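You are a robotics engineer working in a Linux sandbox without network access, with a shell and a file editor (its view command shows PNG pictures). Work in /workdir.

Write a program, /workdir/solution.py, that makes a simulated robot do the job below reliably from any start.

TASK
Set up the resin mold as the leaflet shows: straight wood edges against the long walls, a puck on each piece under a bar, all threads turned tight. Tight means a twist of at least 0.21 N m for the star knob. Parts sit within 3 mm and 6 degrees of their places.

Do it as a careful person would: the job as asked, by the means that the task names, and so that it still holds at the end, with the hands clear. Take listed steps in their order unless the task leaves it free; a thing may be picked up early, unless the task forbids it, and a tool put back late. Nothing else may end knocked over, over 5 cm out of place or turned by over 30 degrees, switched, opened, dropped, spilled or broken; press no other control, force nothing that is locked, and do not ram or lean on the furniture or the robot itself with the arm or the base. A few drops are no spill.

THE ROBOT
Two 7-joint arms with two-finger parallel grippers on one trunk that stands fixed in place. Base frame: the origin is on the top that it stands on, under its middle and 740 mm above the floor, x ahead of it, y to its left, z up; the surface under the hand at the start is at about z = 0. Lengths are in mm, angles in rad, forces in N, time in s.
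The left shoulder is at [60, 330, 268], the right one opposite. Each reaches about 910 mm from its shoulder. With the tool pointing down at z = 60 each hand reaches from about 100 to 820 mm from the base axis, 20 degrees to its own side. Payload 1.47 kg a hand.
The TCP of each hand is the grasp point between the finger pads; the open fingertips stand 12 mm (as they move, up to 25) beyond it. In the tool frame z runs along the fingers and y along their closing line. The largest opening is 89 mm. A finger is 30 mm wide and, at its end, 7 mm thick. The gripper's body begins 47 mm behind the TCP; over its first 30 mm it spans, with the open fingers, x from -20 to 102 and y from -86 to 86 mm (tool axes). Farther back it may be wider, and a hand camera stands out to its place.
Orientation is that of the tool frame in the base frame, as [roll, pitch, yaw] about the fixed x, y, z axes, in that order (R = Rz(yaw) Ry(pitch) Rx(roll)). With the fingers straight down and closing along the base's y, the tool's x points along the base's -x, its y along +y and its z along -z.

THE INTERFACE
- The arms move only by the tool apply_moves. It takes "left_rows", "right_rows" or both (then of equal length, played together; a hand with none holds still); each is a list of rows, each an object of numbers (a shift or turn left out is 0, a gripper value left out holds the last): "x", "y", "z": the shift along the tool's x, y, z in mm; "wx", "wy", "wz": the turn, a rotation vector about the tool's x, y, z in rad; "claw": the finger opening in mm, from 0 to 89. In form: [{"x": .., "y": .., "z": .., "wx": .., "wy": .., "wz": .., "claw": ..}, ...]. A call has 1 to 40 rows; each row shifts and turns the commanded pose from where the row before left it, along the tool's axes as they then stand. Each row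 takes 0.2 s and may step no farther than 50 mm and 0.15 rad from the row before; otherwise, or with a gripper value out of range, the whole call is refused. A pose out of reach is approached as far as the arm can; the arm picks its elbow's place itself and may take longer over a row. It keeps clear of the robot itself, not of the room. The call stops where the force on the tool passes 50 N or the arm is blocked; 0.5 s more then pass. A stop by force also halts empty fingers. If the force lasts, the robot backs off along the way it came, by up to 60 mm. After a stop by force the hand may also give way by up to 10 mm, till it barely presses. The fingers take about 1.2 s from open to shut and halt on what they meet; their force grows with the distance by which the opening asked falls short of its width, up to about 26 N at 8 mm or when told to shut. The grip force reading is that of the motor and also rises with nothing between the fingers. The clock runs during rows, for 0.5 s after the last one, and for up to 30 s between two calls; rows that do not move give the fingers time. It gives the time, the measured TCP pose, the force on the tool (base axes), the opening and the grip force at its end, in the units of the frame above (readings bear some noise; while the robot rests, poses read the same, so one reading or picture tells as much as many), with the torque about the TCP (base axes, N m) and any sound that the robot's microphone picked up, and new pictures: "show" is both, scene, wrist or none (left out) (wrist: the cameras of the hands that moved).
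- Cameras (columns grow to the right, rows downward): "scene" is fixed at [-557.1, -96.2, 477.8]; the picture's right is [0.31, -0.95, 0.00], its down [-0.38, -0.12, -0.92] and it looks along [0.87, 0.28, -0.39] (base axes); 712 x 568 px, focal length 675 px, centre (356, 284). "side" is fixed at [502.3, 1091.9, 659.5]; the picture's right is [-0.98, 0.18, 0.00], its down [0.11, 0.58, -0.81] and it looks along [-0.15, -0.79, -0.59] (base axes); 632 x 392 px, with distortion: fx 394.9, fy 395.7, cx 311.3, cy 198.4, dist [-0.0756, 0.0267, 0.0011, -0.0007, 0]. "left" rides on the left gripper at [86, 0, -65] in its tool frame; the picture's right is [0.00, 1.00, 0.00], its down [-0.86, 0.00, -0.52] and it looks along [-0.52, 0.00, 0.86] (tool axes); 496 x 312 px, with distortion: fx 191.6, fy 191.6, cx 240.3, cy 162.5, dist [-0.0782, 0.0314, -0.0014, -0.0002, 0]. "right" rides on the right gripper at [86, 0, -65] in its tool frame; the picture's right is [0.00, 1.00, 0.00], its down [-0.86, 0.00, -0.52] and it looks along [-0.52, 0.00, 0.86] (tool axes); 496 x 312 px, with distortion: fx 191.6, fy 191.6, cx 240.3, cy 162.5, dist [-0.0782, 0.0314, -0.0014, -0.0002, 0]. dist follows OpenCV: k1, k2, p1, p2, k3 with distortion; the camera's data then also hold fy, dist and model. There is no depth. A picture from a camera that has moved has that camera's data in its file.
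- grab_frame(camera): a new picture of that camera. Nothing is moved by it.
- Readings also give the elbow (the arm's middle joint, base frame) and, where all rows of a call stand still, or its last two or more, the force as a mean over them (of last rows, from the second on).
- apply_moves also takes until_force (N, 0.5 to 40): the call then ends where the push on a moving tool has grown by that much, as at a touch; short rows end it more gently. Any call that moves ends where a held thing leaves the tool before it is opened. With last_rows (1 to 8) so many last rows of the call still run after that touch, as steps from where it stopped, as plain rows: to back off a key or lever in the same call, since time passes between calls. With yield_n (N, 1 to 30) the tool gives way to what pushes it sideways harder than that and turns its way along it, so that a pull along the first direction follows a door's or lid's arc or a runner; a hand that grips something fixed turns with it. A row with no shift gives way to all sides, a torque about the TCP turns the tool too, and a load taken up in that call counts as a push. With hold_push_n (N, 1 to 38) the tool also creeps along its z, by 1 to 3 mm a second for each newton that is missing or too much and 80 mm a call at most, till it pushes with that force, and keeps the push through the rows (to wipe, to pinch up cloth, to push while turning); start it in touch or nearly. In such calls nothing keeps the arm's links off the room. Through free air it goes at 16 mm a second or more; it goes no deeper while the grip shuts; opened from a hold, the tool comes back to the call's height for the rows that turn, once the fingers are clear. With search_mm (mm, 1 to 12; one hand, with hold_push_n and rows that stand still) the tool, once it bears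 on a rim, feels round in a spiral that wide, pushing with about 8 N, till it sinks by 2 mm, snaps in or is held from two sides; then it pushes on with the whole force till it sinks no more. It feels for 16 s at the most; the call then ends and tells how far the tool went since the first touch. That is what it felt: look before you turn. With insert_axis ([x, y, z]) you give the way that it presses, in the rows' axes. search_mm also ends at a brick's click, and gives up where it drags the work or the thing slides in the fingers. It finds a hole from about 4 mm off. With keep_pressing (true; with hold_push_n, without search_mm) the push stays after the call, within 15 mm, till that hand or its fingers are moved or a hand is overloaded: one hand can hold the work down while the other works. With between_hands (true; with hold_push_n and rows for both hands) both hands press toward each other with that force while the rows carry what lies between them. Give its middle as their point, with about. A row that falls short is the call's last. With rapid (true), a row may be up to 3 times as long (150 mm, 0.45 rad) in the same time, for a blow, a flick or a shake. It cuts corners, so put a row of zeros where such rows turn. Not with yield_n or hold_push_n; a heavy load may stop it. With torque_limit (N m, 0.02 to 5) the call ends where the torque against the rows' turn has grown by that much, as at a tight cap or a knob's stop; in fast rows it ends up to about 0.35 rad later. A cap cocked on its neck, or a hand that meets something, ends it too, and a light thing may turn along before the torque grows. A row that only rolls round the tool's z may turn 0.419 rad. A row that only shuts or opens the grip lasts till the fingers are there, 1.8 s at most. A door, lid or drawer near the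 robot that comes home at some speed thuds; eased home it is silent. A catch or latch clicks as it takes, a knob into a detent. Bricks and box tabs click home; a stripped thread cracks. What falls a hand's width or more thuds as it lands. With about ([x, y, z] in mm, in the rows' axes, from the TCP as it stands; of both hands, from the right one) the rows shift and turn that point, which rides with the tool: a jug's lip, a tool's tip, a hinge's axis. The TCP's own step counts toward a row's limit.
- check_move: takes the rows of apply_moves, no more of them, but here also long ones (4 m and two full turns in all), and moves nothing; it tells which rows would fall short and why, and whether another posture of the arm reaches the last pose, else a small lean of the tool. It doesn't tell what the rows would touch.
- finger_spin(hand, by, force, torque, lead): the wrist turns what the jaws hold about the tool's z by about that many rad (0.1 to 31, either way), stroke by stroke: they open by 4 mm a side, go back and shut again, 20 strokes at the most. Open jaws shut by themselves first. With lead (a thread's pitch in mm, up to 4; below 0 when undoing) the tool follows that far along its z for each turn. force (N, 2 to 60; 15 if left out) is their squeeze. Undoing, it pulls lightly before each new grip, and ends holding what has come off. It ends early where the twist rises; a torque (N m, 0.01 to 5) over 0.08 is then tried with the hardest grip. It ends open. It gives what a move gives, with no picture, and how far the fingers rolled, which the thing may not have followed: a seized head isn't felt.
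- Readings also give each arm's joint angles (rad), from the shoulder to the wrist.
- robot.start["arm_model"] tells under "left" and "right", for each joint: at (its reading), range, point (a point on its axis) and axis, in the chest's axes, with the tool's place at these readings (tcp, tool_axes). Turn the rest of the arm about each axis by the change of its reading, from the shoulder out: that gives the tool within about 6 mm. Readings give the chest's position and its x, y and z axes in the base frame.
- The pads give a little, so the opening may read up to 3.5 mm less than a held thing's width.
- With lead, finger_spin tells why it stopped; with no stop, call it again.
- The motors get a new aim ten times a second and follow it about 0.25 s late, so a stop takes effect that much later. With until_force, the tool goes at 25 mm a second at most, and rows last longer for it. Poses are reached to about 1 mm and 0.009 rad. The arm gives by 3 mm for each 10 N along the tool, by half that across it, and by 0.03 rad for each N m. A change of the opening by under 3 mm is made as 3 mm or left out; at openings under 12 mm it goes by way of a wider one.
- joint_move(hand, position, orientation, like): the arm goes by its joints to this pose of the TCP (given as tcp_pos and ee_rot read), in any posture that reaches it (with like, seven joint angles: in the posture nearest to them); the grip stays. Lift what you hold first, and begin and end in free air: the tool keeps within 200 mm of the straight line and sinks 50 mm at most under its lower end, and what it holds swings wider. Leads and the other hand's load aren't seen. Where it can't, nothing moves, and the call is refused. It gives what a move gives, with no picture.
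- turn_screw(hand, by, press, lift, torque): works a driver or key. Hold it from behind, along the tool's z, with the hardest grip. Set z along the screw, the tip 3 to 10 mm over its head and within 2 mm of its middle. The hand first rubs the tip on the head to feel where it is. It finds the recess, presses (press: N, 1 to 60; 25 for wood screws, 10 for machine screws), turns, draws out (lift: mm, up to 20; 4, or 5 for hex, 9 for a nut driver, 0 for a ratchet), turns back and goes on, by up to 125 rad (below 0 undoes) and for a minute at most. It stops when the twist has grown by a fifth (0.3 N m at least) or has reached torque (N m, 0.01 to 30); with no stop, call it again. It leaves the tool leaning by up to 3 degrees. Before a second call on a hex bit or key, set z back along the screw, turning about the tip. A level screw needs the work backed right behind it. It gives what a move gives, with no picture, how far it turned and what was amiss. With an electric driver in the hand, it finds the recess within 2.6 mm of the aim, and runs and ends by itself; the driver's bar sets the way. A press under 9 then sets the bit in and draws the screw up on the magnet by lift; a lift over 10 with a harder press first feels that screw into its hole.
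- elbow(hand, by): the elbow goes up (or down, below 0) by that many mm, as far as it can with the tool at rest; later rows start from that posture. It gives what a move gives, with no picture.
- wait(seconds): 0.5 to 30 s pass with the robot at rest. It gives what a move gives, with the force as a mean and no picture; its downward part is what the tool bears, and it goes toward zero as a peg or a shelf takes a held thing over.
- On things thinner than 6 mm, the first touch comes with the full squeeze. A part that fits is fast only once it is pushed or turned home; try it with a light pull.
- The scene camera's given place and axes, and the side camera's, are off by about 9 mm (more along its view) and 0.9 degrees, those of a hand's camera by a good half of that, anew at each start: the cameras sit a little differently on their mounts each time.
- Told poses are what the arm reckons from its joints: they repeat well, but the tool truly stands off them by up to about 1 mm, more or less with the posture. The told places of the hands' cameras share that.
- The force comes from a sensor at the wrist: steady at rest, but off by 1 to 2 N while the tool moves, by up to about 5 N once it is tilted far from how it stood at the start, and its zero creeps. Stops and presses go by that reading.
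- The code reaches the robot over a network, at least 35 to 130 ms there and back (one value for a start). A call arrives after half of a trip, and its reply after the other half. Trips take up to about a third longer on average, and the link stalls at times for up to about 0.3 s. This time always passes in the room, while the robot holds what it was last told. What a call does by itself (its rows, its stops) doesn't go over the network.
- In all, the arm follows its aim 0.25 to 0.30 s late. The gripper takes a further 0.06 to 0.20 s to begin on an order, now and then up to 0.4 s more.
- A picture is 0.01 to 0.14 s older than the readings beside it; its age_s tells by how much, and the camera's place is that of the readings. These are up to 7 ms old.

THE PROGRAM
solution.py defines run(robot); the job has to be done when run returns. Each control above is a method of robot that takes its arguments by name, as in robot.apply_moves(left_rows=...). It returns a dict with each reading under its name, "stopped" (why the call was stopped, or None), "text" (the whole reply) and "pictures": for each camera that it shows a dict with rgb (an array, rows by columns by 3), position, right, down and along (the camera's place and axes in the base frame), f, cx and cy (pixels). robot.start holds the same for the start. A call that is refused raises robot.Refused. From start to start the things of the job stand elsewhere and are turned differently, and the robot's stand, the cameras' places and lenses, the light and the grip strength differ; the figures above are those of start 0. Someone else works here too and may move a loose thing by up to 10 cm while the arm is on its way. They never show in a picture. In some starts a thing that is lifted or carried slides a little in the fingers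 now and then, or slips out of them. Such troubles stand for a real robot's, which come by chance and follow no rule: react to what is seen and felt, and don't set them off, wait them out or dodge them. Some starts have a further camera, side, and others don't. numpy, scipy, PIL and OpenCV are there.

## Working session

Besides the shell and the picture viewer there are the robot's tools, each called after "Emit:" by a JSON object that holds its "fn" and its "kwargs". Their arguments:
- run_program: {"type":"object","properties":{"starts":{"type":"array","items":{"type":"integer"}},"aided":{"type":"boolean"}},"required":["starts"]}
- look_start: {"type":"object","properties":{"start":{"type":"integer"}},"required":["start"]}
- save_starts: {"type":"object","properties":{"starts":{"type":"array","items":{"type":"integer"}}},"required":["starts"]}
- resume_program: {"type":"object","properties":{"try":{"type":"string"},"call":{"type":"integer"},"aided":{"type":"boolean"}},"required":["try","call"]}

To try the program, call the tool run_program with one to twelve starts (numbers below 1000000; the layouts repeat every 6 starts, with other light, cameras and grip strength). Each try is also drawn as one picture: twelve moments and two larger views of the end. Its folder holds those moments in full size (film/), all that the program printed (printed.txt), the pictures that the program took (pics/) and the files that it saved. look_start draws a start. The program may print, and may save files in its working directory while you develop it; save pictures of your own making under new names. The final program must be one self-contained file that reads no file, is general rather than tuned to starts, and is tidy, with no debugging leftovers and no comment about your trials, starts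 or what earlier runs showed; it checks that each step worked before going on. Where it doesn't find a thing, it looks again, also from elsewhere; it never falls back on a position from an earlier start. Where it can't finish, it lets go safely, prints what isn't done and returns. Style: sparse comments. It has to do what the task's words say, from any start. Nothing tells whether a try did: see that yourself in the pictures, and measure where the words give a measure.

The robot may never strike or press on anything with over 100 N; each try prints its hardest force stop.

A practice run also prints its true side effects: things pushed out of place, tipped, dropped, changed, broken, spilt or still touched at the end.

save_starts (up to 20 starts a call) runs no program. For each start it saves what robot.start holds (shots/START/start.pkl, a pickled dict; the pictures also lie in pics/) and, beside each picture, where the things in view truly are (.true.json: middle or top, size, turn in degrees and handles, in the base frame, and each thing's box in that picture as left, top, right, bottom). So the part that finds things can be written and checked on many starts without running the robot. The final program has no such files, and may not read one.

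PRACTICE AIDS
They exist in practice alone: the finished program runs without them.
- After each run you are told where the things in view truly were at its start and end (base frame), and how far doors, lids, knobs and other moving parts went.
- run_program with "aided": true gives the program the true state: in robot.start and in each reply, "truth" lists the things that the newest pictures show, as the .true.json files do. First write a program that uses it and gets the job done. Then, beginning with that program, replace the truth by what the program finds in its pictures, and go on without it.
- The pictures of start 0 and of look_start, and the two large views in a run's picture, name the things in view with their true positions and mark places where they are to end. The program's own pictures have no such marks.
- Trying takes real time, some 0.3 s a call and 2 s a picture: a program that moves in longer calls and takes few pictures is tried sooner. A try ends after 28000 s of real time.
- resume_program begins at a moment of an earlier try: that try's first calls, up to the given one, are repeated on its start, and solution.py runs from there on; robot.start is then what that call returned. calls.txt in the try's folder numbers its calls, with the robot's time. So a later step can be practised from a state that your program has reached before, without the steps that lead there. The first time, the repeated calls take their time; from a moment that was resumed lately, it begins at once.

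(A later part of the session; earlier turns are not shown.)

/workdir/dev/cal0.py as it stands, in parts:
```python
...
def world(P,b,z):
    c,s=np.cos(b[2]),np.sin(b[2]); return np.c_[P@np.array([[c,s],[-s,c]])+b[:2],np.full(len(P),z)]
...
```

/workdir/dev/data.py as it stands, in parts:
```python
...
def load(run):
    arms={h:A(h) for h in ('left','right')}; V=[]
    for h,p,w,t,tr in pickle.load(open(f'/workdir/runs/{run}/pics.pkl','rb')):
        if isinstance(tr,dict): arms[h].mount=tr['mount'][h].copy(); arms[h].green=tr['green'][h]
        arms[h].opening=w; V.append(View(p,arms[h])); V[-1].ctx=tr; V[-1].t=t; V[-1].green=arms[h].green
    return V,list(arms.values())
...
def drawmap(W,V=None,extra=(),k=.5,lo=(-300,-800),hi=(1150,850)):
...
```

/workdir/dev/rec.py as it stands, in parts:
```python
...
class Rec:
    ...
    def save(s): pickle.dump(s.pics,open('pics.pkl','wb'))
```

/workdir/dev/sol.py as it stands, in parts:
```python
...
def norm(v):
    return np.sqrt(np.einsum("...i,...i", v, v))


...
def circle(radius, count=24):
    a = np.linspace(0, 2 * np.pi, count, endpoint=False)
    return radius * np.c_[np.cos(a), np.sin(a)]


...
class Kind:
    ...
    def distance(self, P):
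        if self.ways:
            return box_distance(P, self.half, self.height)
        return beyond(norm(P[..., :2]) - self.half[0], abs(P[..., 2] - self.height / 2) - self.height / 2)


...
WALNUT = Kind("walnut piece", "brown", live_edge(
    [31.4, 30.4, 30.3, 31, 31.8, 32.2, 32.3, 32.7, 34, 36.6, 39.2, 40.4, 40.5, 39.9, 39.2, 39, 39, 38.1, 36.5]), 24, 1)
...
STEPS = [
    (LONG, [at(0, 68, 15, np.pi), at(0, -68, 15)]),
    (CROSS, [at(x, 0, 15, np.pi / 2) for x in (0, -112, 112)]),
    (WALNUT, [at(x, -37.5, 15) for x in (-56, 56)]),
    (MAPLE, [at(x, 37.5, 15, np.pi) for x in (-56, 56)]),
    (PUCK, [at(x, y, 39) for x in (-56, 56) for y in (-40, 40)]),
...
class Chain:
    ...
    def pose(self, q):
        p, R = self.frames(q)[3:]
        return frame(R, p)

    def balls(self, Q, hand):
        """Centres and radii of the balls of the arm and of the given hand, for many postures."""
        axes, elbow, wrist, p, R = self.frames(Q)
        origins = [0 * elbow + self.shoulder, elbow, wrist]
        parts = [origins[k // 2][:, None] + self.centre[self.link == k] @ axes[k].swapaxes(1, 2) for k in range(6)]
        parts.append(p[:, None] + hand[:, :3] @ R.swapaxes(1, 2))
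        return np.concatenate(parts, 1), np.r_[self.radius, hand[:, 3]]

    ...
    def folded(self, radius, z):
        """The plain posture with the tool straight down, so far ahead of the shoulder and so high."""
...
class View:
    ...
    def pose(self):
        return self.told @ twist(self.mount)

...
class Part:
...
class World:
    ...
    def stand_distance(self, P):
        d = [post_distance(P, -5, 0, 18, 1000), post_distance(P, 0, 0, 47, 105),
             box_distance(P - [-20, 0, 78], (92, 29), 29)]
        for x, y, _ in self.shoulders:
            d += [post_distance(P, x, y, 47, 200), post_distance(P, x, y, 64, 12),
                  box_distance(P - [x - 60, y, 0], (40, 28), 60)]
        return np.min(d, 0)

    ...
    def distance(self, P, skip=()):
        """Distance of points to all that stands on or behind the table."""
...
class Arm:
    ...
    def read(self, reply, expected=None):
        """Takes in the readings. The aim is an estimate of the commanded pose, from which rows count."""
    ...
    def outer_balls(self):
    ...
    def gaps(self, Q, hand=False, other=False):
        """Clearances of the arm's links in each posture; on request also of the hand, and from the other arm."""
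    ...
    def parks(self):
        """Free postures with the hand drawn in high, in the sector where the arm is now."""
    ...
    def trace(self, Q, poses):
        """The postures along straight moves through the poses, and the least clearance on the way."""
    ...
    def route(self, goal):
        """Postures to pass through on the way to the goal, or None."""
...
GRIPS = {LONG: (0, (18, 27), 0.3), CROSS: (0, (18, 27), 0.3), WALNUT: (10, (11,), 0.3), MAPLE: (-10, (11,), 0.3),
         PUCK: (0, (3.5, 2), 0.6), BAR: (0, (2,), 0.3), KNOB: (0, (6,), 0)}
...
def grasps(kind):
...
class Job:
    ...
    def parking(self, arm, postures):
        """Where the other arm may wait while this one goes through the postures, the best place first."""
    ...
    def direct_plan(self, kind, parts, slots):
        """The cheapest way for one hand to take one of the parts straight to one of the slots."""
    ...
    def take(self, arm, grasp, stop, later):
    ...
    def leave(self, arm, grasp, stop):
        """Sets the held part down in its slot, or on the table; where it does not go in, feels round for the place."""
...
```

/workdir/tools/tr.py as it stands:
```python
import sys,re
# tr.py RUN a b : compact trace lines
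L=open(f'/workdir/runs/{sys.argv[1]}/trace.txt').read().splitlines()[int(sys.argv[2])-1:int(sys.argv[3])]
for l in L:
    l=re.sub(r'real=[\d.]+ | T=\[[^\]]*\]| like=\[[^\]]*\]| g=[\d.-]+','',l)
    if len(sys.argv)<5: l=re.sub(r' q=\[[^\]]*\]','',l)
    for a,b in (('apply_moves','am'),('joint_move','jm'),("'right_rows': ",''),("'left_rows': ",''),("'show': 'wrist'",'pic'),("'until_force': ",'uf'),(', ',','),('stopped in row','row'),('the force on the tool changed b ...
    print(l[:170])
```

```bash
cd /workdir
cat dev/data.py | head -40; cat > dev/t63.py <<'E'
from data import *
import sol,state,time
job=state.load(vars(sol),None,'/workdir/runs/028_start63/state44.pkl'); job.grasps={k:grasps(k) for k in GRIPS}
for a in job.arms: print(a.name,a.q,a.pose[:3,3],a.gaps(a.q[None],True,True).round(),len(a.parks()))
kind,slots=STEPS[0]; parts=[p for p in job.world.parts if p.kind is kind]
plan=job.direct_plan(kind,parts,slots); arm,g,take,leave=plan[1:]; other=arm.other
print(arm.name,other.parks()[:,0].round(2))
for park in job.parking(arm,[take.track[0],*take.track[1:],*leave.track[[0,-1]]])[:4]:
    was,other.q=other.q,park; t=time.time(); r=arm.route(take.track[0]); other.q=was
    print(park.round(2),r and len(r),(lambda r:r and len(r))(other.route(park)),round(time.time()-t,1))
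print(job.parking(other,[other.q])[:3])
E
cd dev; python t63.py; cd ..; python tools/tr.py 028_start63 40 50 q
```

```text
from fake import *
class A:
    def __init__(s,n): s.name=n; s.mount=np.zeros(6); s.green=np.array([115.,140,112]); s.opening=89
def load(run):
    arms={h:A(h) for h in ('left','right')}; V=[]
    for h,p,w,t,tr in pickle.load(open(f'/workdir/runs/{run}/pics.pkl','rb')):
        if isinstance(tr,dict): arms[h].mount=tr['mount'][h].copy(); arms[h].green=tr['green'][h]
        arms[h].opening=w; V.append(View(p,arms[h])); V[-1].ctx=tr; V[-1].t=t; V[-1].green=arms[h].green
    return V,list(arms.values())
RUNS=['010_start%d'%s for s in (12,33,9,10,32,49)]
def lay(run): return true_parts(truth(int(run.split('start')[1])%6))
np.set_printoptions(precision=3,suppress=True,linewidth=170)
def drawmap(W,V=None,extra=(),k=.5,lo=(-300,-800),hi=(1150,850)):
    c=grid(lo,hi,1/k); P=lifted(c,1.); im=np.zeros(c.shape[:2]+(3,),np.uint8)
    im[W.lookup(W.inset,P,-1)>0]=(60,60,60); im[W.lookup(np.float32(W.bare),P,0)>.5]=(90,150,90)
    if W.clutter is not None:
        h=W.lookup(np.float32((W.clutter<0).sum(2)),P,0); m=h>.3; im[m]=np.c_[np.minimum(255,120+h[m]*8),h[m]*9,h[m]*0]
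        im[abs(W.leaflet_distance(P))<2]=(255,255,255); im[abs(c@W.wall[:2]-W.wall[2])<2]=(255,0,255)
    im[abs(W.stand_distance(P))<2]=(200,200,255)
    im=np.ascontiguousarray(im)
    for parts,col in ((extra,(255,255,0)),(W.parts+[Part(BASE,W.base)],(0,255,255))):
        for p in parts: cv2.polylines(im,[np.int32((apply(p.pose,lifted(p.kind.outline,0))[:,:2]-lo)[:,::-1]*k)],True,col)
    return im.transpose(1,0,2)[::-1]
KINDS={k.name:k for k,_ in STEPS}
def overlay(v,items,reach=3,k=2.5,edges="outline"):
    im=cv2.resize(np.uint8(v.rgb*(0.6+0.4*v.clear[...,None])),None,fx=k,fy=k,interpolation=cv2.INTER_CUBIC)
    for kind,T in items:
        for z in (kind.foot,kind.height):
            for u in v.project(apply(T,lifted(kind.points,z))): cv2.circle(im,np.int32((u+.5)*k-.5+.5).tolist(),0,(255,255,0),1)
        P,u,n=edge_matches(v,kind,T,reach,edges)
        for x in u: cv2.circle(im,np.int32((x+.5)*k-.5+.5).tolist(),1,(255,0,0),-1)
    return im
left [ 1.382 -0.869  0.01   2.449  0.007  1.559 -1.508] [ 99.702 103.828 324.963] [[  8.  40.  51. 128. 188. 217.]] 4
right [ 0.108 -0.515  0.307  2.613 -0.169  1.415  2.498] [ 281.539 -297.712  190.92 ] [[ 26. 122. 115. 121. 198. 217.]] 34
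right [0.15 0.4  0.4  0.65]
[ 0.15 -0.87  0.    2.45  0.    1.56 -1.5 ] 1 None 3.2
[ 0.4  -0.54  0.    2.26  0.    1.42 -1.5 ] 1 None 3.1
[ 0.4  -0.87  0.    2.45  0.    1.56 -1.5 ] 1 None 3.0
[ 0.65 -0.54  0.    2.26  0.    1.42 -1.5 ] 2 None 3.0
[array([ 0.108, -0.515,  0.307,  2.613, -0.169,  1.415,  2.498]), array([ 0.15 , -0.542,  0.   ,  2.262,  0.   ,  1.422,  1.5  ]), array([-0.1  , -0.542,  0.   ,  2.262,  0.   ,  1.422,  1.5  ])]
40 t=170.7 am right {1,pic} p=[623.7,-480.1,191.4] F=[0.5,0.0,-0.3] w=88.8 q=[-0.14,0.23,-0.02,1.98,-0.6,0.7,1.31]
41 t=178.9 jm right {} p=[755.7,-332.0,191.6] F=[0.5,0.3,-0.5] w=88.8 q=[0.06,0.53,-0.01,1.57,-0.44,0.66,0.88]
42 t=180.5 am right {1,pic} p=[755.7,-330.2,191.7] F=[0.4,-0.1,-0.4] w=88.8 q=[0.07,0.53,-0.01,1.57,-0.44,0.66,0.88]
43 t=186.9 jm right {} p=[280.9,-297.0,191.1] F=[0.5,-0.2,-0.3] w=88.8 q=[0.11,-0.52,0.31,2.62,-0.17,1.41,2.5]
44 t=187.8 am right {1,pic} p=[281.4,-297.0,191.2] F=[0.5,-0.2,-0.3] w=88.8 q=[0.11,-0.52,0.31,2.61,-0.17,1.42,2.5]
45 t=202.2 jm right {} p=[376.8,-282.6,325.2] F=[0.4,-0.2,-0.2] w=88.8 q=[0.14,-0.54,0.01,2.26,0.01,1.42,1.49]
46 t=214.6 am right {2} p=[376.7,-282.5,324.8] F=[0.3,-0.3,-0.1] w=88.8 q=[0.14,-0.54,0.01,2.26,0.01,1.42,1.5]
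47 t=215.7 am right {2} p=[376.7,-282.5,324.8] F=[0.4,-0.2,-0.1] w=88.8 q=[0.14,-0.54,0.01,2.26,0.01,1.42,1.5]
48 t=216.5 am right {1,pic} p=[376.7,-282.5,324.8] F=[0.5,-0.3,-0.1] w=88.8 q=[0.14,-0.54,0.01,2.26,0.01,1.42,1.5]
49 t=218.2 jm right {} p=[413.5,-140.0,241.3] F=[0.6,0.0,-0.1] w=88.8 q=[0.26,-0.4,0.42,2.47,-0.4,0.89,1.42]
50 t=219.0 am right {1,pic} p=[413.7,-140.3,241.5] F=[0.5,-0.3,-0.3] w=88.8 q=[0.26,-0.4,0.41,2.47,-0.4,0.89,1.42]
```

```bash
cd /workdir/dev; cat > t63.py <<'E'
from data import *
import sol,state,time
ims=[]
for f in ('028_start63/state44.pkl','028_start69/state50.pkl'):
    job=state.load(vars(sol),None,'/workdir/runs/'+f)
    W=job.world; a=job.arms[0]; print('wall',W.wall,a.q)
    for r in (230,320):
        Q=np.array([a.chain.folded(r,325)+[t,0,0,0,0,0,-1.5] for t in np.arange(0,1.6,.15)]); print(r,a.gaps(Q,True).min(1).round())
    C,r=a.chain.balls(a.q[None],a.outer_balls()); d=W.distance(C[0])-r; i=np.argsort(d)[3:8]; print(C[0,i].round(),d[i].round())
    ims.append(drawmap(W,k=.35))
cv2.imwrite('/workdir/view/a.png',np.hstack(ims)[...,::-1])
E
python t63.py; cd ..; python tools/tr.py 028_start63 1 39 q | grep "jm left"; python -c "
from PIL import Image
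a=Image.open('view/a.png'); b=Image.open('runs/028_start63/film.png').crop((0,600,640,1000)); im=Image.new('RGB',(max(a.width,640),a.height+400)); im.paste(a,(0,0)); im.paste(b,(0,a.height)); im.save('view/a.png')"
```

```text
wall [  0.707   0.707 579.828] [ 1.382 -0.869  0.01   2.449  0.007  1.559 -1.508]
230 [26. 26. 26. 26. 23. 20. 16. 13. 11.  8.  8.]
320 [ -4.  14.  26.  26.  26.  26.  24.  17.  11.   6. -40.]
[[-11. 316. 268.]
 [-15. 340. 288.]
 [ 80. 334. 268.]
 [-20. 364. 309.]
 [ 11.  81. 406.]] [ 8. 19. 22. 39. 40.]
wall [  0.707   0.707 579.828] [ 0.155 -0.869 -0.003  2.45  -0.003  1.559 -1.497]
230 [26. 26. 26. 26. 26. 26. 26. 26. 26. 26. 26.]
320 [ -4.  14.  26.  26.  26.  26.  26.  26.  26.   6. -40.]
[[ 63. 350. 268.]
 [ 49. 259. 268.]
 [287. 296. 571.]
 [ 25. 262. 288.]
 [218. 347. 571.]] [22. 26. 43. 47. 57.]
12 t=44.3 jm left {} p=[262.6,70.5,351.6] F=[-0.4,-0.2,0.0] w=88.8 q=[0.85,-0.49,0.03,2.15,0.03,1.5,-1.64]
13 t=49.7 jm left {} p=[320.0,159.7,330.4] F=[0.0,-0.4,-0.1] w=88.8 q=[0.1,-0.62,0.34,2.26,0.2,1.47,2.46]
18 t=64.8 jm left {} p=[409.5,-138.0,127.0] F=[0.4,-0.1,0.8] w=88.8 q=[0.1,0.47,0.9,2.07,-1.17,0.56,1.31]
21 t=69.2 jm left {} p=[411.1,-171.7,171.7] F=[-0.3,-0.2,0.0] w=88.8 q=[1.1,0.56,0.03,1.49,-0.56,1.2,1.89]
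23 t=76.0 jm left {} p=[417.6,-142.1,128.9] F=[0.3,-0.1,-0.2] w=88.8 q=[0.34,0.63,0.73,1.63,-0.47,1.06,-2.45]
25 t=78.9 jm left {} p=[456.4,-126.5,172.1] F=[0.4,-0.1,0.3] w=88.8 q=[0.61,0.44,0.1,1.69,0.55,0.98,-1.69]
27 t=81.7 jm left {} p=[260.2,-4.9,278.2] F=[0.1,0.2,-0.1] w=88.8 q=[1.02,-0.32,0.06,2.23,-0.09,1.2,-1.57]
28 t=83.1 jm left {} p=[99.4,103.4,325.0] F=[-0.1,-0.3,0.0] w=88.8 q=[1.38,-0.87,0.01,2.45,0.01,1.56,-1.51]
```

View /workdir/view/a.png

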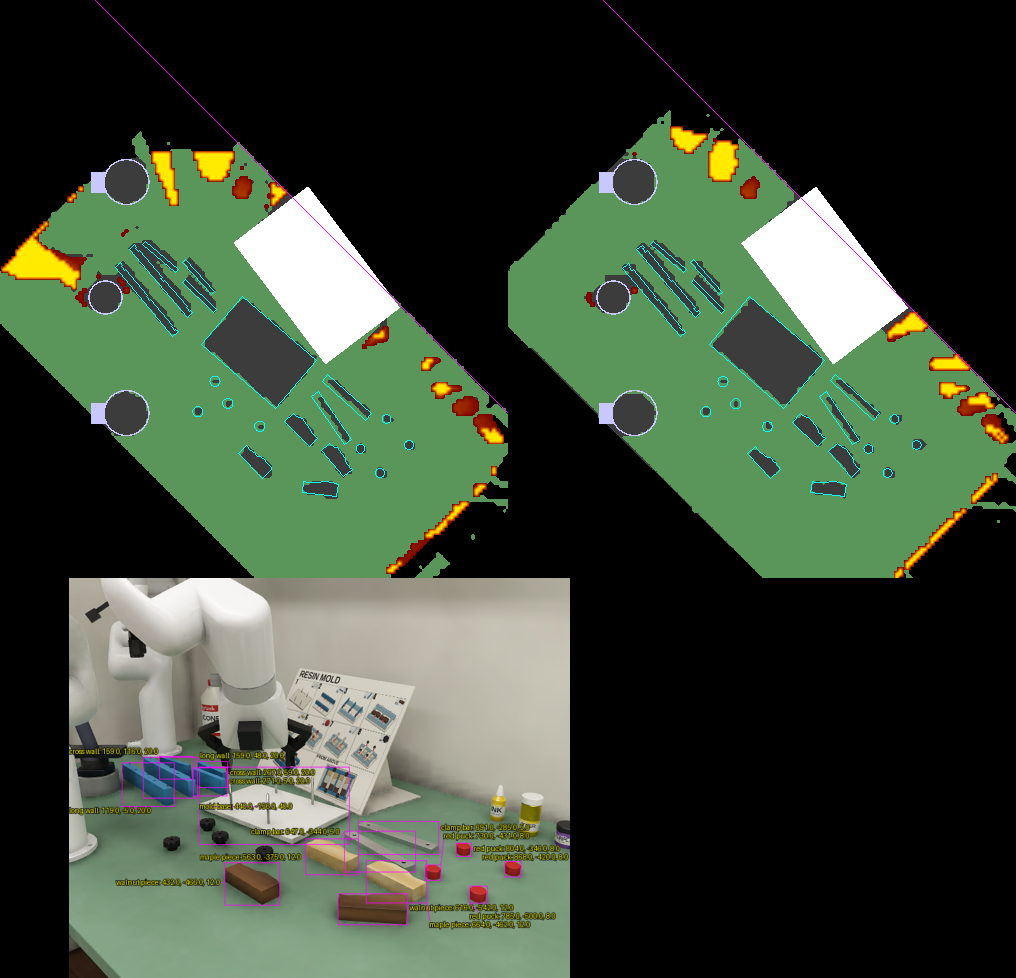

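```bash
cd /workdir; python tools/tr.py 028_start72 207 236 q | grep -v "^[0-9]* t=[0-9.]* am" | cut -c1-150; sed -n 225,228p runs/028_start72/trace.txt | grep -o "like.: [^]]*" | cut -c1-200; python tools/tr.py 028_start72 224 224 q; for s in 62 68; do grep -h "check_move.*short" runs/028_start$s/trace.txt | cut -c1-330; done; grep -B2 -A1 "trouble the right" runs/028_start68/log.txt | cut -c1-200; python -c "
from PIL import Image
Image.open('runs/028_start72/film.png').crop((0,600,1280,1000)).save('view/a.png')"
```

```text
207 t=445.1 jm right {} p=[54.2,-241.2,532.1] F=[0.3,0.3,-0.5] w=41.1 q=[1.15,-0.62,0.5,1.69,-0.35,2.59,-0.17] TEXT the right upper arm leant on somet
208 t=448.3 jm right {} p=[-158.0,-75.9,318.5] F=[0.1,0.4,-0.6] w=41.1 q=[1.02,-0.35,1.26,1.88,-0.04,1.81,-2.1]
209 REFUSED jm {'hand': 'right','position': [-74.47292581320963,116.17846983745339,143.34705027103152],'like': [0.2408453328022304,-0.5381697127360133
210 t=449.8 jm right {} p=[-150.2,25.5,223.7] F=[0.2,0.3,-0.7] w=41.1 q=[0.64,-0.39,1.48,2.06,0.07,1.3,-1.96]
211 REFUSED jm {'hand': 'right','position': [-74.47292581320963,116.17846983745339,143.34705027103152],'like': [0.2408453328022304,-0.5381697127360133
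212 REFUSED jm {'hand': 'right','position': [-123.7351552087438,73.49785076036736,181.8065644246862],'like': [0.4409226664011152,-0.46558485636800667,
213 t=449.8 check_move right {4} real=0.2
215 REFUSED jm {'hand': 'right','position': [-74.47292581320963,116.17846983745339,143.34705027103152],'like': [0.2408453328022304,-0.5381697127360133
216 t=451.7 check_move right {4} real=0.2
219 t=455.0 check_move right {6} real=0.2
225 t=471.3 jm left {} p=[360.0,440.1,325.7] F=[-0.2,0.0,-0.3] w=17.2 q=[-0.34,-0.54,-0.01,2.26,-0.01,1.42,-0.04]
226 REFUSED jm {'hand': 'right','position': [-67.87870055254228,122.21328637007329,142.69838790555778],'like': [0.18530477626684091,-0.626903065915080
227 REFUSED jm {'hand': 'right','position': [-42.73349251846062,110.29812192631354,143.50037108133898],'like': [0.18165238813342044,-1.088451532957540
228 REFUSED jm {'hand': 'right','position': [-52.328519058190196,111.88017208906139,145.13238828989714],'like': [0.17982619406671022,-1.31922576647877
232 REFUSED jm {'hand': 'right','position': [-138.52482335469819,53.81350931156794,349.41901662296243],'like': [0.47479086054929354,-1.057503827533442
233 t=482.7 jm right {} p=[-136.0,86.8,249.2] F=[0.1,0.2,-0.8] w=88.9 q=[0.3,-1.35,1.16,2.04,1.02,1.55,-2.28]
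234 REFUSED jm {'hand': 'right','position': [-138.52482335469819,53.81350931156794,349.41901662296243],'like': [0.47479086054929354,-1.057503827533442
235 t=483.7 jm right {} p=[-145.4,68.6,302.3] F=[0.2,0.2,-0.5] w=88.9 q=[0.37,-1.24,1.07,2.0,0.92,1.59,-2.18]
236 REFUSED jm {'hand': 'right','position': [-138.52482335469819,53.81350931156794,349.41901662296243],'like': [0.47479086054929354,-1.057503827533442
like': [0.18530477626684091, -0.6269030659150808, 1.6595736496190707, 2.2088700116968463, 0.4944222109778008, 0.8673314986182212, 1.0298319327731096
like': [0.18165238813342044, -1.0884515329575404, 1.5062868248095354, 2.175935005848423, 0.8607111054889005, 1.1651657493091108, -0.7400840336134451
like': [0.17982619406671022, -1.31922576647877, 1.4296434124047677, 2.1594675029242114, 1.0438555527444504, 1.3140828746545554, -1.6250420168067223
224 t=466.2 am right {1,pic} p=[-74.4,116.4,143.0] F=[-0.1,0.4,-0.5] w=45.1 q=[0.18,-1.55,1.35,2.14,1.23,1.46,-2.51]
165 t=348.4 check_move right {'right_rows': 6} real=0.2 TEXT right hand would fall short: row 2, 3, 4, 5, 6 (row 2: the arm would meet the other arm; short by 18.0 mm and 0.0 rad; another posture of the arm reaches the last pose)
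179 t=348.6 check_move right {'right_rows': 6} real=0.2 TEXT right hand would fall short: row 2, 3, 4, 5, 6 (row 2: the arm would meet the other arm; short by 13.0 mm and 0.0 rad; another posture of the arm reaches the last pose)
c174 p51 @
c174 p51 walnut piece right [137 189] -> [318 192] slot 0.50 2.50 3.00 [0.89 0.51 0.57 2.06 -0.43 0.69 0.92] [0.94 0.56 0.21 1.82 -0.16 0.77 0.48]
c179 p52 trouble the right hand does not get down to the walnut piece
c187 p54 mold 1.64 [85, 86] [1.7 -1.9 0.0|0 0 -2]
--
c235 p64 @
c235 p64 walnut piece right [137 187] -> [399 269] slot 0.50 2.00 4.60 [0.96 0.49 0.49 2.07 -0.36 0.67 -2.25] [0.61 1.08 0.8 1.16 -0.76 1.18 -2.48]
c236 p64 trouble the right arm finds no free way
c241 p66 mold 1.63 [110, 110] [1.4 0.7 0.0|0 0 1]
```

View /workdir/view/a.png

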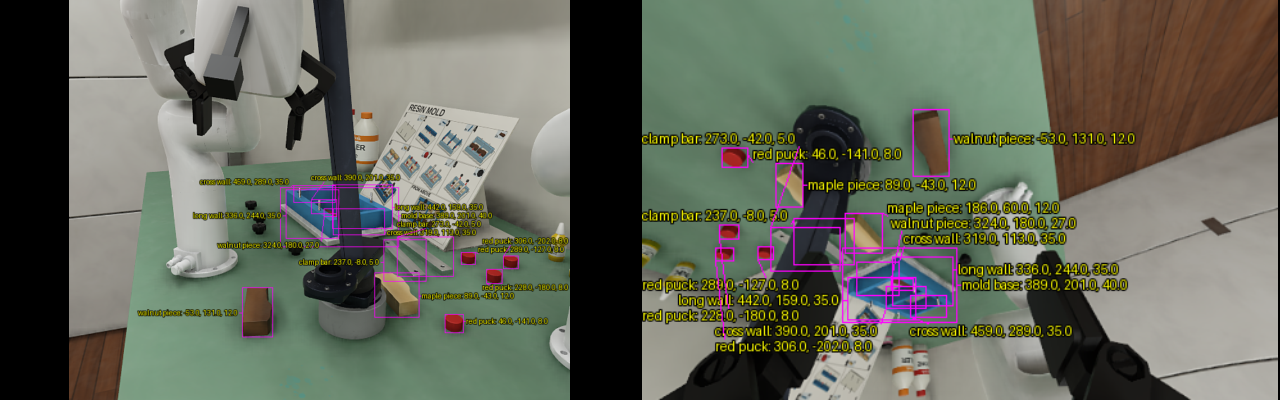

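```bash
cd /workdir; grep -l leant runs/02*/trace.txt; grep -h leant runs/02*/trace.txt | sed 's/.*TEXT//' | cut -c1-200; python tools/tr.py 028_start72 204 208 q | cut -c1-150; cat > dev/t_mast.py <<'E'
from data import *
import sol,state,json
from PIL import Image
job=state.load(vars(sol),None,'/workdir/runs/028_start72/state193.pkl'); a=job.arms[1]
import re,ast
L=open('/workdir/runs/028_start72/trace.txt').read().splitlines()
qs=[np.array(ast.literal_eval(re.search(r' q=(\[[^\]]*\])',l).group(1))) for l in L[200:208] if ' right ' in l and ' q=' in l]
for q0,q1 in zip(qs[-3:-1],qs[-2:]):
  for t in np.linspace(0,1,6):
    C,r=a.chain.balls((q0+t*(q1-q0))[None],a.outer_balls()); n=len(a.chain.link); d=job.world.stand_distance(C[0])-r; d[:2]=999; i=d.argmin(); print(round(t,1),a.chain.link[i] if i<n else 'hand',C[0,i].round(),d[i].round())
ims=[]
for cam in ('scene','side'):
    j=json.load(open(f'/workdir/start0/pics/000_{cam}.json')); im=np.array(Image.open(f'/workdir/start0/pics/000_{cam}.png').convert('RGB'))
    for z in range(0,1000,50):
        X=np.array([-5,0,z])-j['position']; x=np.array([X@j['right'],X@j['down']])/(X@j['along']); cv2.circle(im,(int(j['f']*x[0]+j['cx']),int(j['f']*x[1]+j['cy'])),2,(255,0,0),-1)
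    ims.append(np.pad(im,((0,568-len(im)),(0,0),(0,0))))
Image.fromarray(np.hstack(ims)).save('/workdir/view/a.png')
E
cd dev; python t_mast.py
```

```text
runs/028_start62/trace.txt
runs/028_start68/trace.txt
runs/028_start72/trace.txt
 right joints allow a turn about the tool's z of: [2.269, -0.698] | the left upper arm leant on something, up to 4 N
 right joints allow a turn about the tool's z of: [2.269, -0.698] | the left upper arm leant on something, up to 4 N
 the left upper arm leant on something, up to 4 N
 right joints allow a turn about the tool's z of: [2.269, -0.698] | the left upper arm leant on something, up to 4 N
 right joints allow a turn about the tool's z of: [2.269, -0.698] | the left upper arm leant on something, up to 4 N
 the left upper arm leant on something, up to 4 N
 the right upper arm leant on something, up to 6 N
 the right upper arm leant on something, up to 6 N
204 t=428.3 am right {6} p=[39.5,210.1,143.4] F=[0.3,-0.2,-1.2] w=41.1 q=[0.81,0.43,0.99,2.0,-0.87,0.95,-1.43]
205 t=440.9 jm right {} p=[347.5,-165.3,470.7] F=[0.1,0.4,-0.2] w=41.1 q=[0.29,-0.55,0.68,2.1,-0.79,1.65,-1.43]
206 t=443.4 jm right {} p=[45.1,-340.5,540.4] F=[2.4,6.5,-1.0] w=41.1 q=[1.38,-0.7,0.38,1.82,-0.38,2.89,0.09] TEXT the right upper arm leant on someth
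207 t=445.1 jm right {} p=[54.2,-241.2,532.1] F=[0.3,0.3,-0.5] w=41.1 q=[1.15,-0.62,0.5,1.69,-0.35,2.59,-0.17] TEXT the right upper arm leant on somet
208 t=448.3 jm right {} p=[-158.0,-75.9,318.5] F=[0.1,0.4,-0.6] w=41.1 q=[1.02,-0.35,1.26,1.88,-0.04,1.81,-2.1]
0.0 0 [  73. -332.  231.] -15.0
0.2 0 [  73. -333.  231.] -15.0
0.4 0 [  73. -334.  231.] -15.0
0.6 0 [  73. -334.  231.] -15.0
0.8 0 [  72. -335.  231.] -15.0
1.0 0 [  72. -335.  231.] -15.0
0.0 0 [  72. -335.  231.] -15.0
0.2 0 [  72. -336.  231.] -15.0
0.4 0 [  72. -336.  231.] -15.0
0.6 0 [  72. -336.  231.] -15.0
0.8 0 [  72. -337.  231.] -15.0
1.0 0 [  71. -337.  231.] -15.0
```

View /workdir/view/a.png

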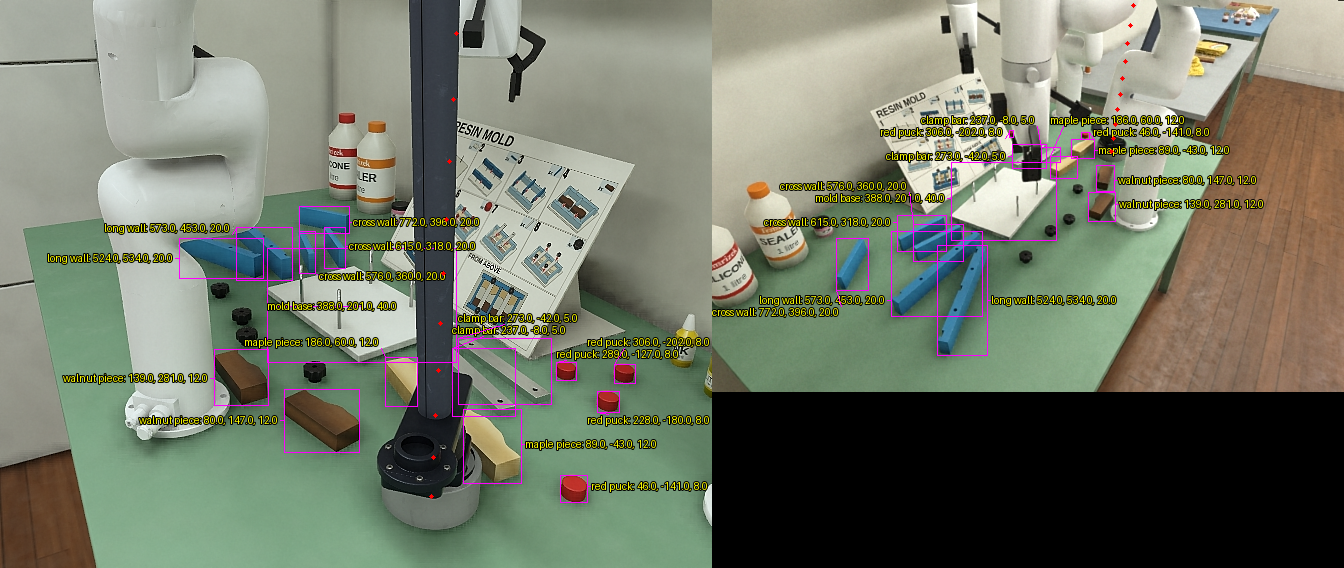

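```bash
cd /workdir; for s in 62 68; do grep -n leant runs/028_start$s/trace.txt | cut -d: -f1 | while read n; do python tools/tr.py 028_start$s $n $n q | cut -c1-140; done; done; cat > dev/t_mast.py <<'E'
from data import *
import sol,state,json,re,ast,glob
for run,st,n in (('028_start72',193,206),('028_start62',None,None),('028_start68',None,None)):
    L=open(f'/workdir/runs/{run}/trace.txt').read().splitlines()
    n=n or next(i+1 for i,l in enumerate(L) if 'leant' in l)
    st=max(int(re.findall(r'state(\d+)',f)[0]) for f in glob.glob(f'/workdir/runs/{run}/state*.pkl') if int(re.findall(r'state(\d+)',f)[0])<n) if n>50 else min(int(re.findall(r'state(\d+)',f)[0]) for f in glob.glob(f'/workdir/runs/{run}/state*.pkl'))
    job=state.load(vars(sol),None,f'/workdir/runs/{run}/state{st}.pkl'); W=job.world
    h='left' if 'left upper' in L[n-1] else 'right'; a=job.arms[h=='right']
    qs=[np.array(ast.literal_eval(re.search(r' q=(\[[^\]]*\])',l).group(1))) for l in L[:n] if f' {h} {{' in l and ' q=' in l][-2:]
    print(run,n,'wall',W.wall,qs)
    for t in np.linspace(0,1,4):
        C,r=a.chain.balls((qs[0]+t*(qs[1]-qs[0]))[None],a.outer_balls()); m=np.nonzero((a.chain.link>0)&(a.chain.link<4))[0]; P=C[0,m]
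        d=W.distance(P)-r[m]; i=d.argmin(); room=W.wall[2]-P[:,:2]@W.wall[:2]-r[m]; j=room.argmin()
        print(' ',round(t,1),a.chain.link[m[i]],P[i].round(),d[i].round(),'| wall',P[j].round(),room[j].round())
E
cd dev; python t_mast.py; cd ..; python -c "
from PIL import Image
im=Image.new('RGB',(1280,600))
im.paste(Image.open('runs/028_start62/film.png').crop((0,0,1280,200)),(0,0)); im.paste(Image.open('runs/028_start62/film.png').crop((0,600,1280,1000)),(0,200)); im.save('view/a.png')"
```

```text
168 t=352.8 am right {2} p=[125.9,177.2,149.0] F=[1.5,-1.3,-3.6] w=88.0 q=[0.81,0.28,0.68,1.99,-0.22,0.94,0.78] TEXT right joints allow a tu
169 t=353.6 am right {1,pic} p=[125.9,177.2,149.0] F=[1.5,-1.4,-3.7] w=88.0 q=[0.81,0.28,0.68,1.99,-0.22,0.94,0.78] TEXT right joints allow 
170 t=355.9 jm right {} p=[271.4,-240.5,325.5] F=[-0.4,0.2,-0.8] w=88.8 q=[0.39,-0.87,0.01,2.45,0.01,1.56,0.77] TEXT the left upper arm lean
182 t=352.7 am right {2} p=[126.6,176.0,148.8] F=[1.7,-1.7,-3.8] w=88.1 q=[0.8,0.28,0.68,2.0,-0.23,0.94,0.78] TEXT right joints allow a turn
183 t=353.5 am right {1,pic} p=[126.6,176.0,148.8] F=[1.8,-1.6,-3.7] w=88.1 q=[0.8,0.28,0.68,2.0,-0.23,0.94,0.78] TEXT right joints allow a 
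184 t=355.5 jm right {} p=[314.8,-137.0,324.9] F=[-0.3,0.2,-0.4] w=88.8 q=[0.62,-0.54,0.02,2.26,0.02,1.42,0.76] TEXT the left upper arm lean
028_start72 206 wall [  0.707  -0.707 530.33 ] [array([ 0.29, -0.55,  0.68,  2.1 , -0.79,  1.65, -1.43]), array([ 1.38, -0.7 ,  0.38,  1.82, -0.38,  2.89,  0.09])]
  0.0 1 [  39. -261.  268.] 27.0 | wall [   2. -347.  366.] 237.0
  0.3 1 [  16. -273.  268.] 27.0 | wall [ -12. -407.  552.] 207.0
  0.7 1 [ -11. -308.  293.] 21.0 | wall [  18. -445.  545.] 159.0
  1.0 1 [ -15. -336.  292.] 6.0 | wall [  65. -469.  537.] 108.0
028_start62 168 wall [  0.707  -0.707 530.33 ] [array([ 0.55, -0.5 ,  0.14,  2.75,  0.09,  0.89, -0.22]), array([ 0.15, -0.54, -0.01,  2.26, -0.  ,  1.42, -0.22])]
  0.0 1 [ 22. 269. 268.] 27.0 | wall [119. 263. 503.] 591.0
  0.3 1 [ 31. 264. 268.] 27.0 | wall [132. 278. 535.] 591.0
  0.7 1 [ 40. 261. 268.] 27.0 | wall [138. 298. 567.] 602.0
  1.0 1 [ 49. 259. 268.] 27.0 | wall [134. 321. 598.] 621.0
028_start68 182 wall [  0.707  -0.707 530.33 ] [array([ 0.72, -0.49, -0.03,  2.74, -0.01,  0.89, -0.12]), array([ 0.15, -0.54, -0.  ,  2.26,  0.  ,  1.42, -0.12])]
  0.0 1 [ 13. 276. 268.] 26.0 | wall [131. 276. 505.] 591.0
  0.3 1 [ 24. 268. 268.] 26.0 | wall [140. 288. 536.] 593.0
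  0.7 1 [ 36. 262. 268.] 26.0 | wall [141. 304. 567.] 604.0
  1.0 1 [ 49. 259. 268.] 26.0 | wall [133. 319. 598.] 620.0
```

```bash
cd /workdir; python tools/tr.py 028_start62 160 168 q | cut -c1-140;  cat > dev/t_mast.py <<'E'
from data import *
import sol,state,json,re,ast,glob
def near(C,r,D,s,la,lb,k=4):
    G=norm(C[:,None]-D)-r[:,None]-s
    for i in np.argsort(G.ravel())[:k]:
        a,b=np.unravel_index(i,G.shape); print('  ',G[a,b].round(),la[a],C[a].round(),r[a],lb[b],D[b].round(),s[b])
job=state.load(vars(sol),None,'/workdir/runs/028_start62/state160.pkl'); L,R=job.arms
R.opening=88; C,r=R.chain.balls(np.array([[0.81,0.28,0.68,1.99,-0.22,0.94,0.78]]),R.outer_balls()); D,s=L.chain.balls(np.array([[0.15,-0.54,-0.01,2.26,0,1.42,-0.22]]),L.outer_balls())
la=np.r_[R.chain.link,np.full(99,6)]
near(C[0],r,D[0],s,la,la)
job=state.load(vars(sol),None,'/workdir/runs/028_start72/state193.pkl'); L,R=job.arms
V,_=load('028_start72'); v=[v for v in V if v.ctx and v.ctx['held']['right']][-1]; R.held=Part(WALNUT,None); R.in_hand=v.ctx['held']['right'][1]; R.opening=41; print(R.in_hand.round(1))
C,r=R.chain.balls(np.array([[1.38,-0.7,0.38,1.82,-0.38,2.89,0.09]]),R.outer_balls()); la=la[:len(r)]; a,b=la<4,la>4
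near(C[0,a],r[a],C[0,b],r[b],la[a],la[b])
E
ls runs/028_start62/state1[56]*; cd dev; python t_mast.py
```

```text
160 t=338.4 am left {1,pic} p=[289.4,141.2,148.2] F=[-0.5,0.2,0.2] w=17.3 q=[0.55,-0.5,0.14,2.75,0.09,0.89,-0.22]
161 t=342.5 jm left {} p=[376.8,283.2,324.7] F=[-0.2,0.3,0.5] w=17.3 q=[0.15,-0.54,-0.01,2.26,-0.0,1.42,-0.22]
162 t=345.9 jm right {} p=[125.1,177.8,139.5] F=[-0.3,-0.4,-0.7] w=88.8 q=[0.82,0.3,0.67,2.0,-0.24,0.92,0.79]
163 t=346.7 am right {1,pic} p=[125.3,177.5,139.6] F=[-0.2,-0.4,-0.7] w=88.8 q=[0.81,0.3,0.67,2.0,-0.24,0.91,0.79]
164 t=348.4 am right {2} p=[125.3,177.5,139.6] F=[-0.3,-0.3,-0.8] w=52.8 q=[0.81,0.3,0.67,2.0,-0.24,0.91,0.79]
165 t=348.4 check_move right {6} TEXT right hand would fall short: row 2,3,4,5,6 (row 2: the arm would meet the other arm; short by 18.0 mm 
166 t=349.7 am right {2} p=[125.3,177.5,139.6] F=[-0.2,-0.3,-0.8] w=57.9 q=[0.81,0.3,0.67,2.0,-0.24,0.91,0.79]
167 t=351.1 am right {4} p=[125.3,177.8,150.3] F=[0.1,-0.3,-0.5] w=57.9 q=[0.81,0.28,0.68,1.99,-0.22,0.94,0.78]
168 t=352.8 am right {2} p=[125.9,177.2,149.0] F=[1.5,-1.3,-3.6] w=88.0 q=[0.81,0.28,0.68,1.99,-0.22,0.94,0.78] TEXT right joints allow a tu
runs/028_start62/state160.pkl
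   3.0 6 [ 76. 232. 220.] 12.0 1 [ 49. 259. 268.] 46.0
   5.0 6 [ 68. 224. 220.] 12.0 1 [ 49. 259. 268.] 46.0
   7.0 6 [ 92. 209. 240.] 18.0 1 [ 49. 259. 268.] 46.0
   13.0 6 [ 76. 232. 208.] 12.0 1 [ 49. 259. 268.] 46.0
[[  0.9   0.   -0.3 -13.3]
 [  0.   -1.    0.   -0.3]
 [ -0.3   0.   -0.9  45.7]
 [  0.    0.    0.    1. ]]
   -8.0 3 [  50. -460.  567.] 44.0 6 [  32. -409.  544.] 23.575
   1.0 3 [  34. -451.  598.] 44.0 6 [  32. -409.  544.] 23.575
   2.0 3 [  65. -469.  537.] 44.0 6 [  32. -409.  544.] 23.575
   7.0 3 [  50. -460.  567.] 44.0 6 [  40. -393.  537.] 23.575
```

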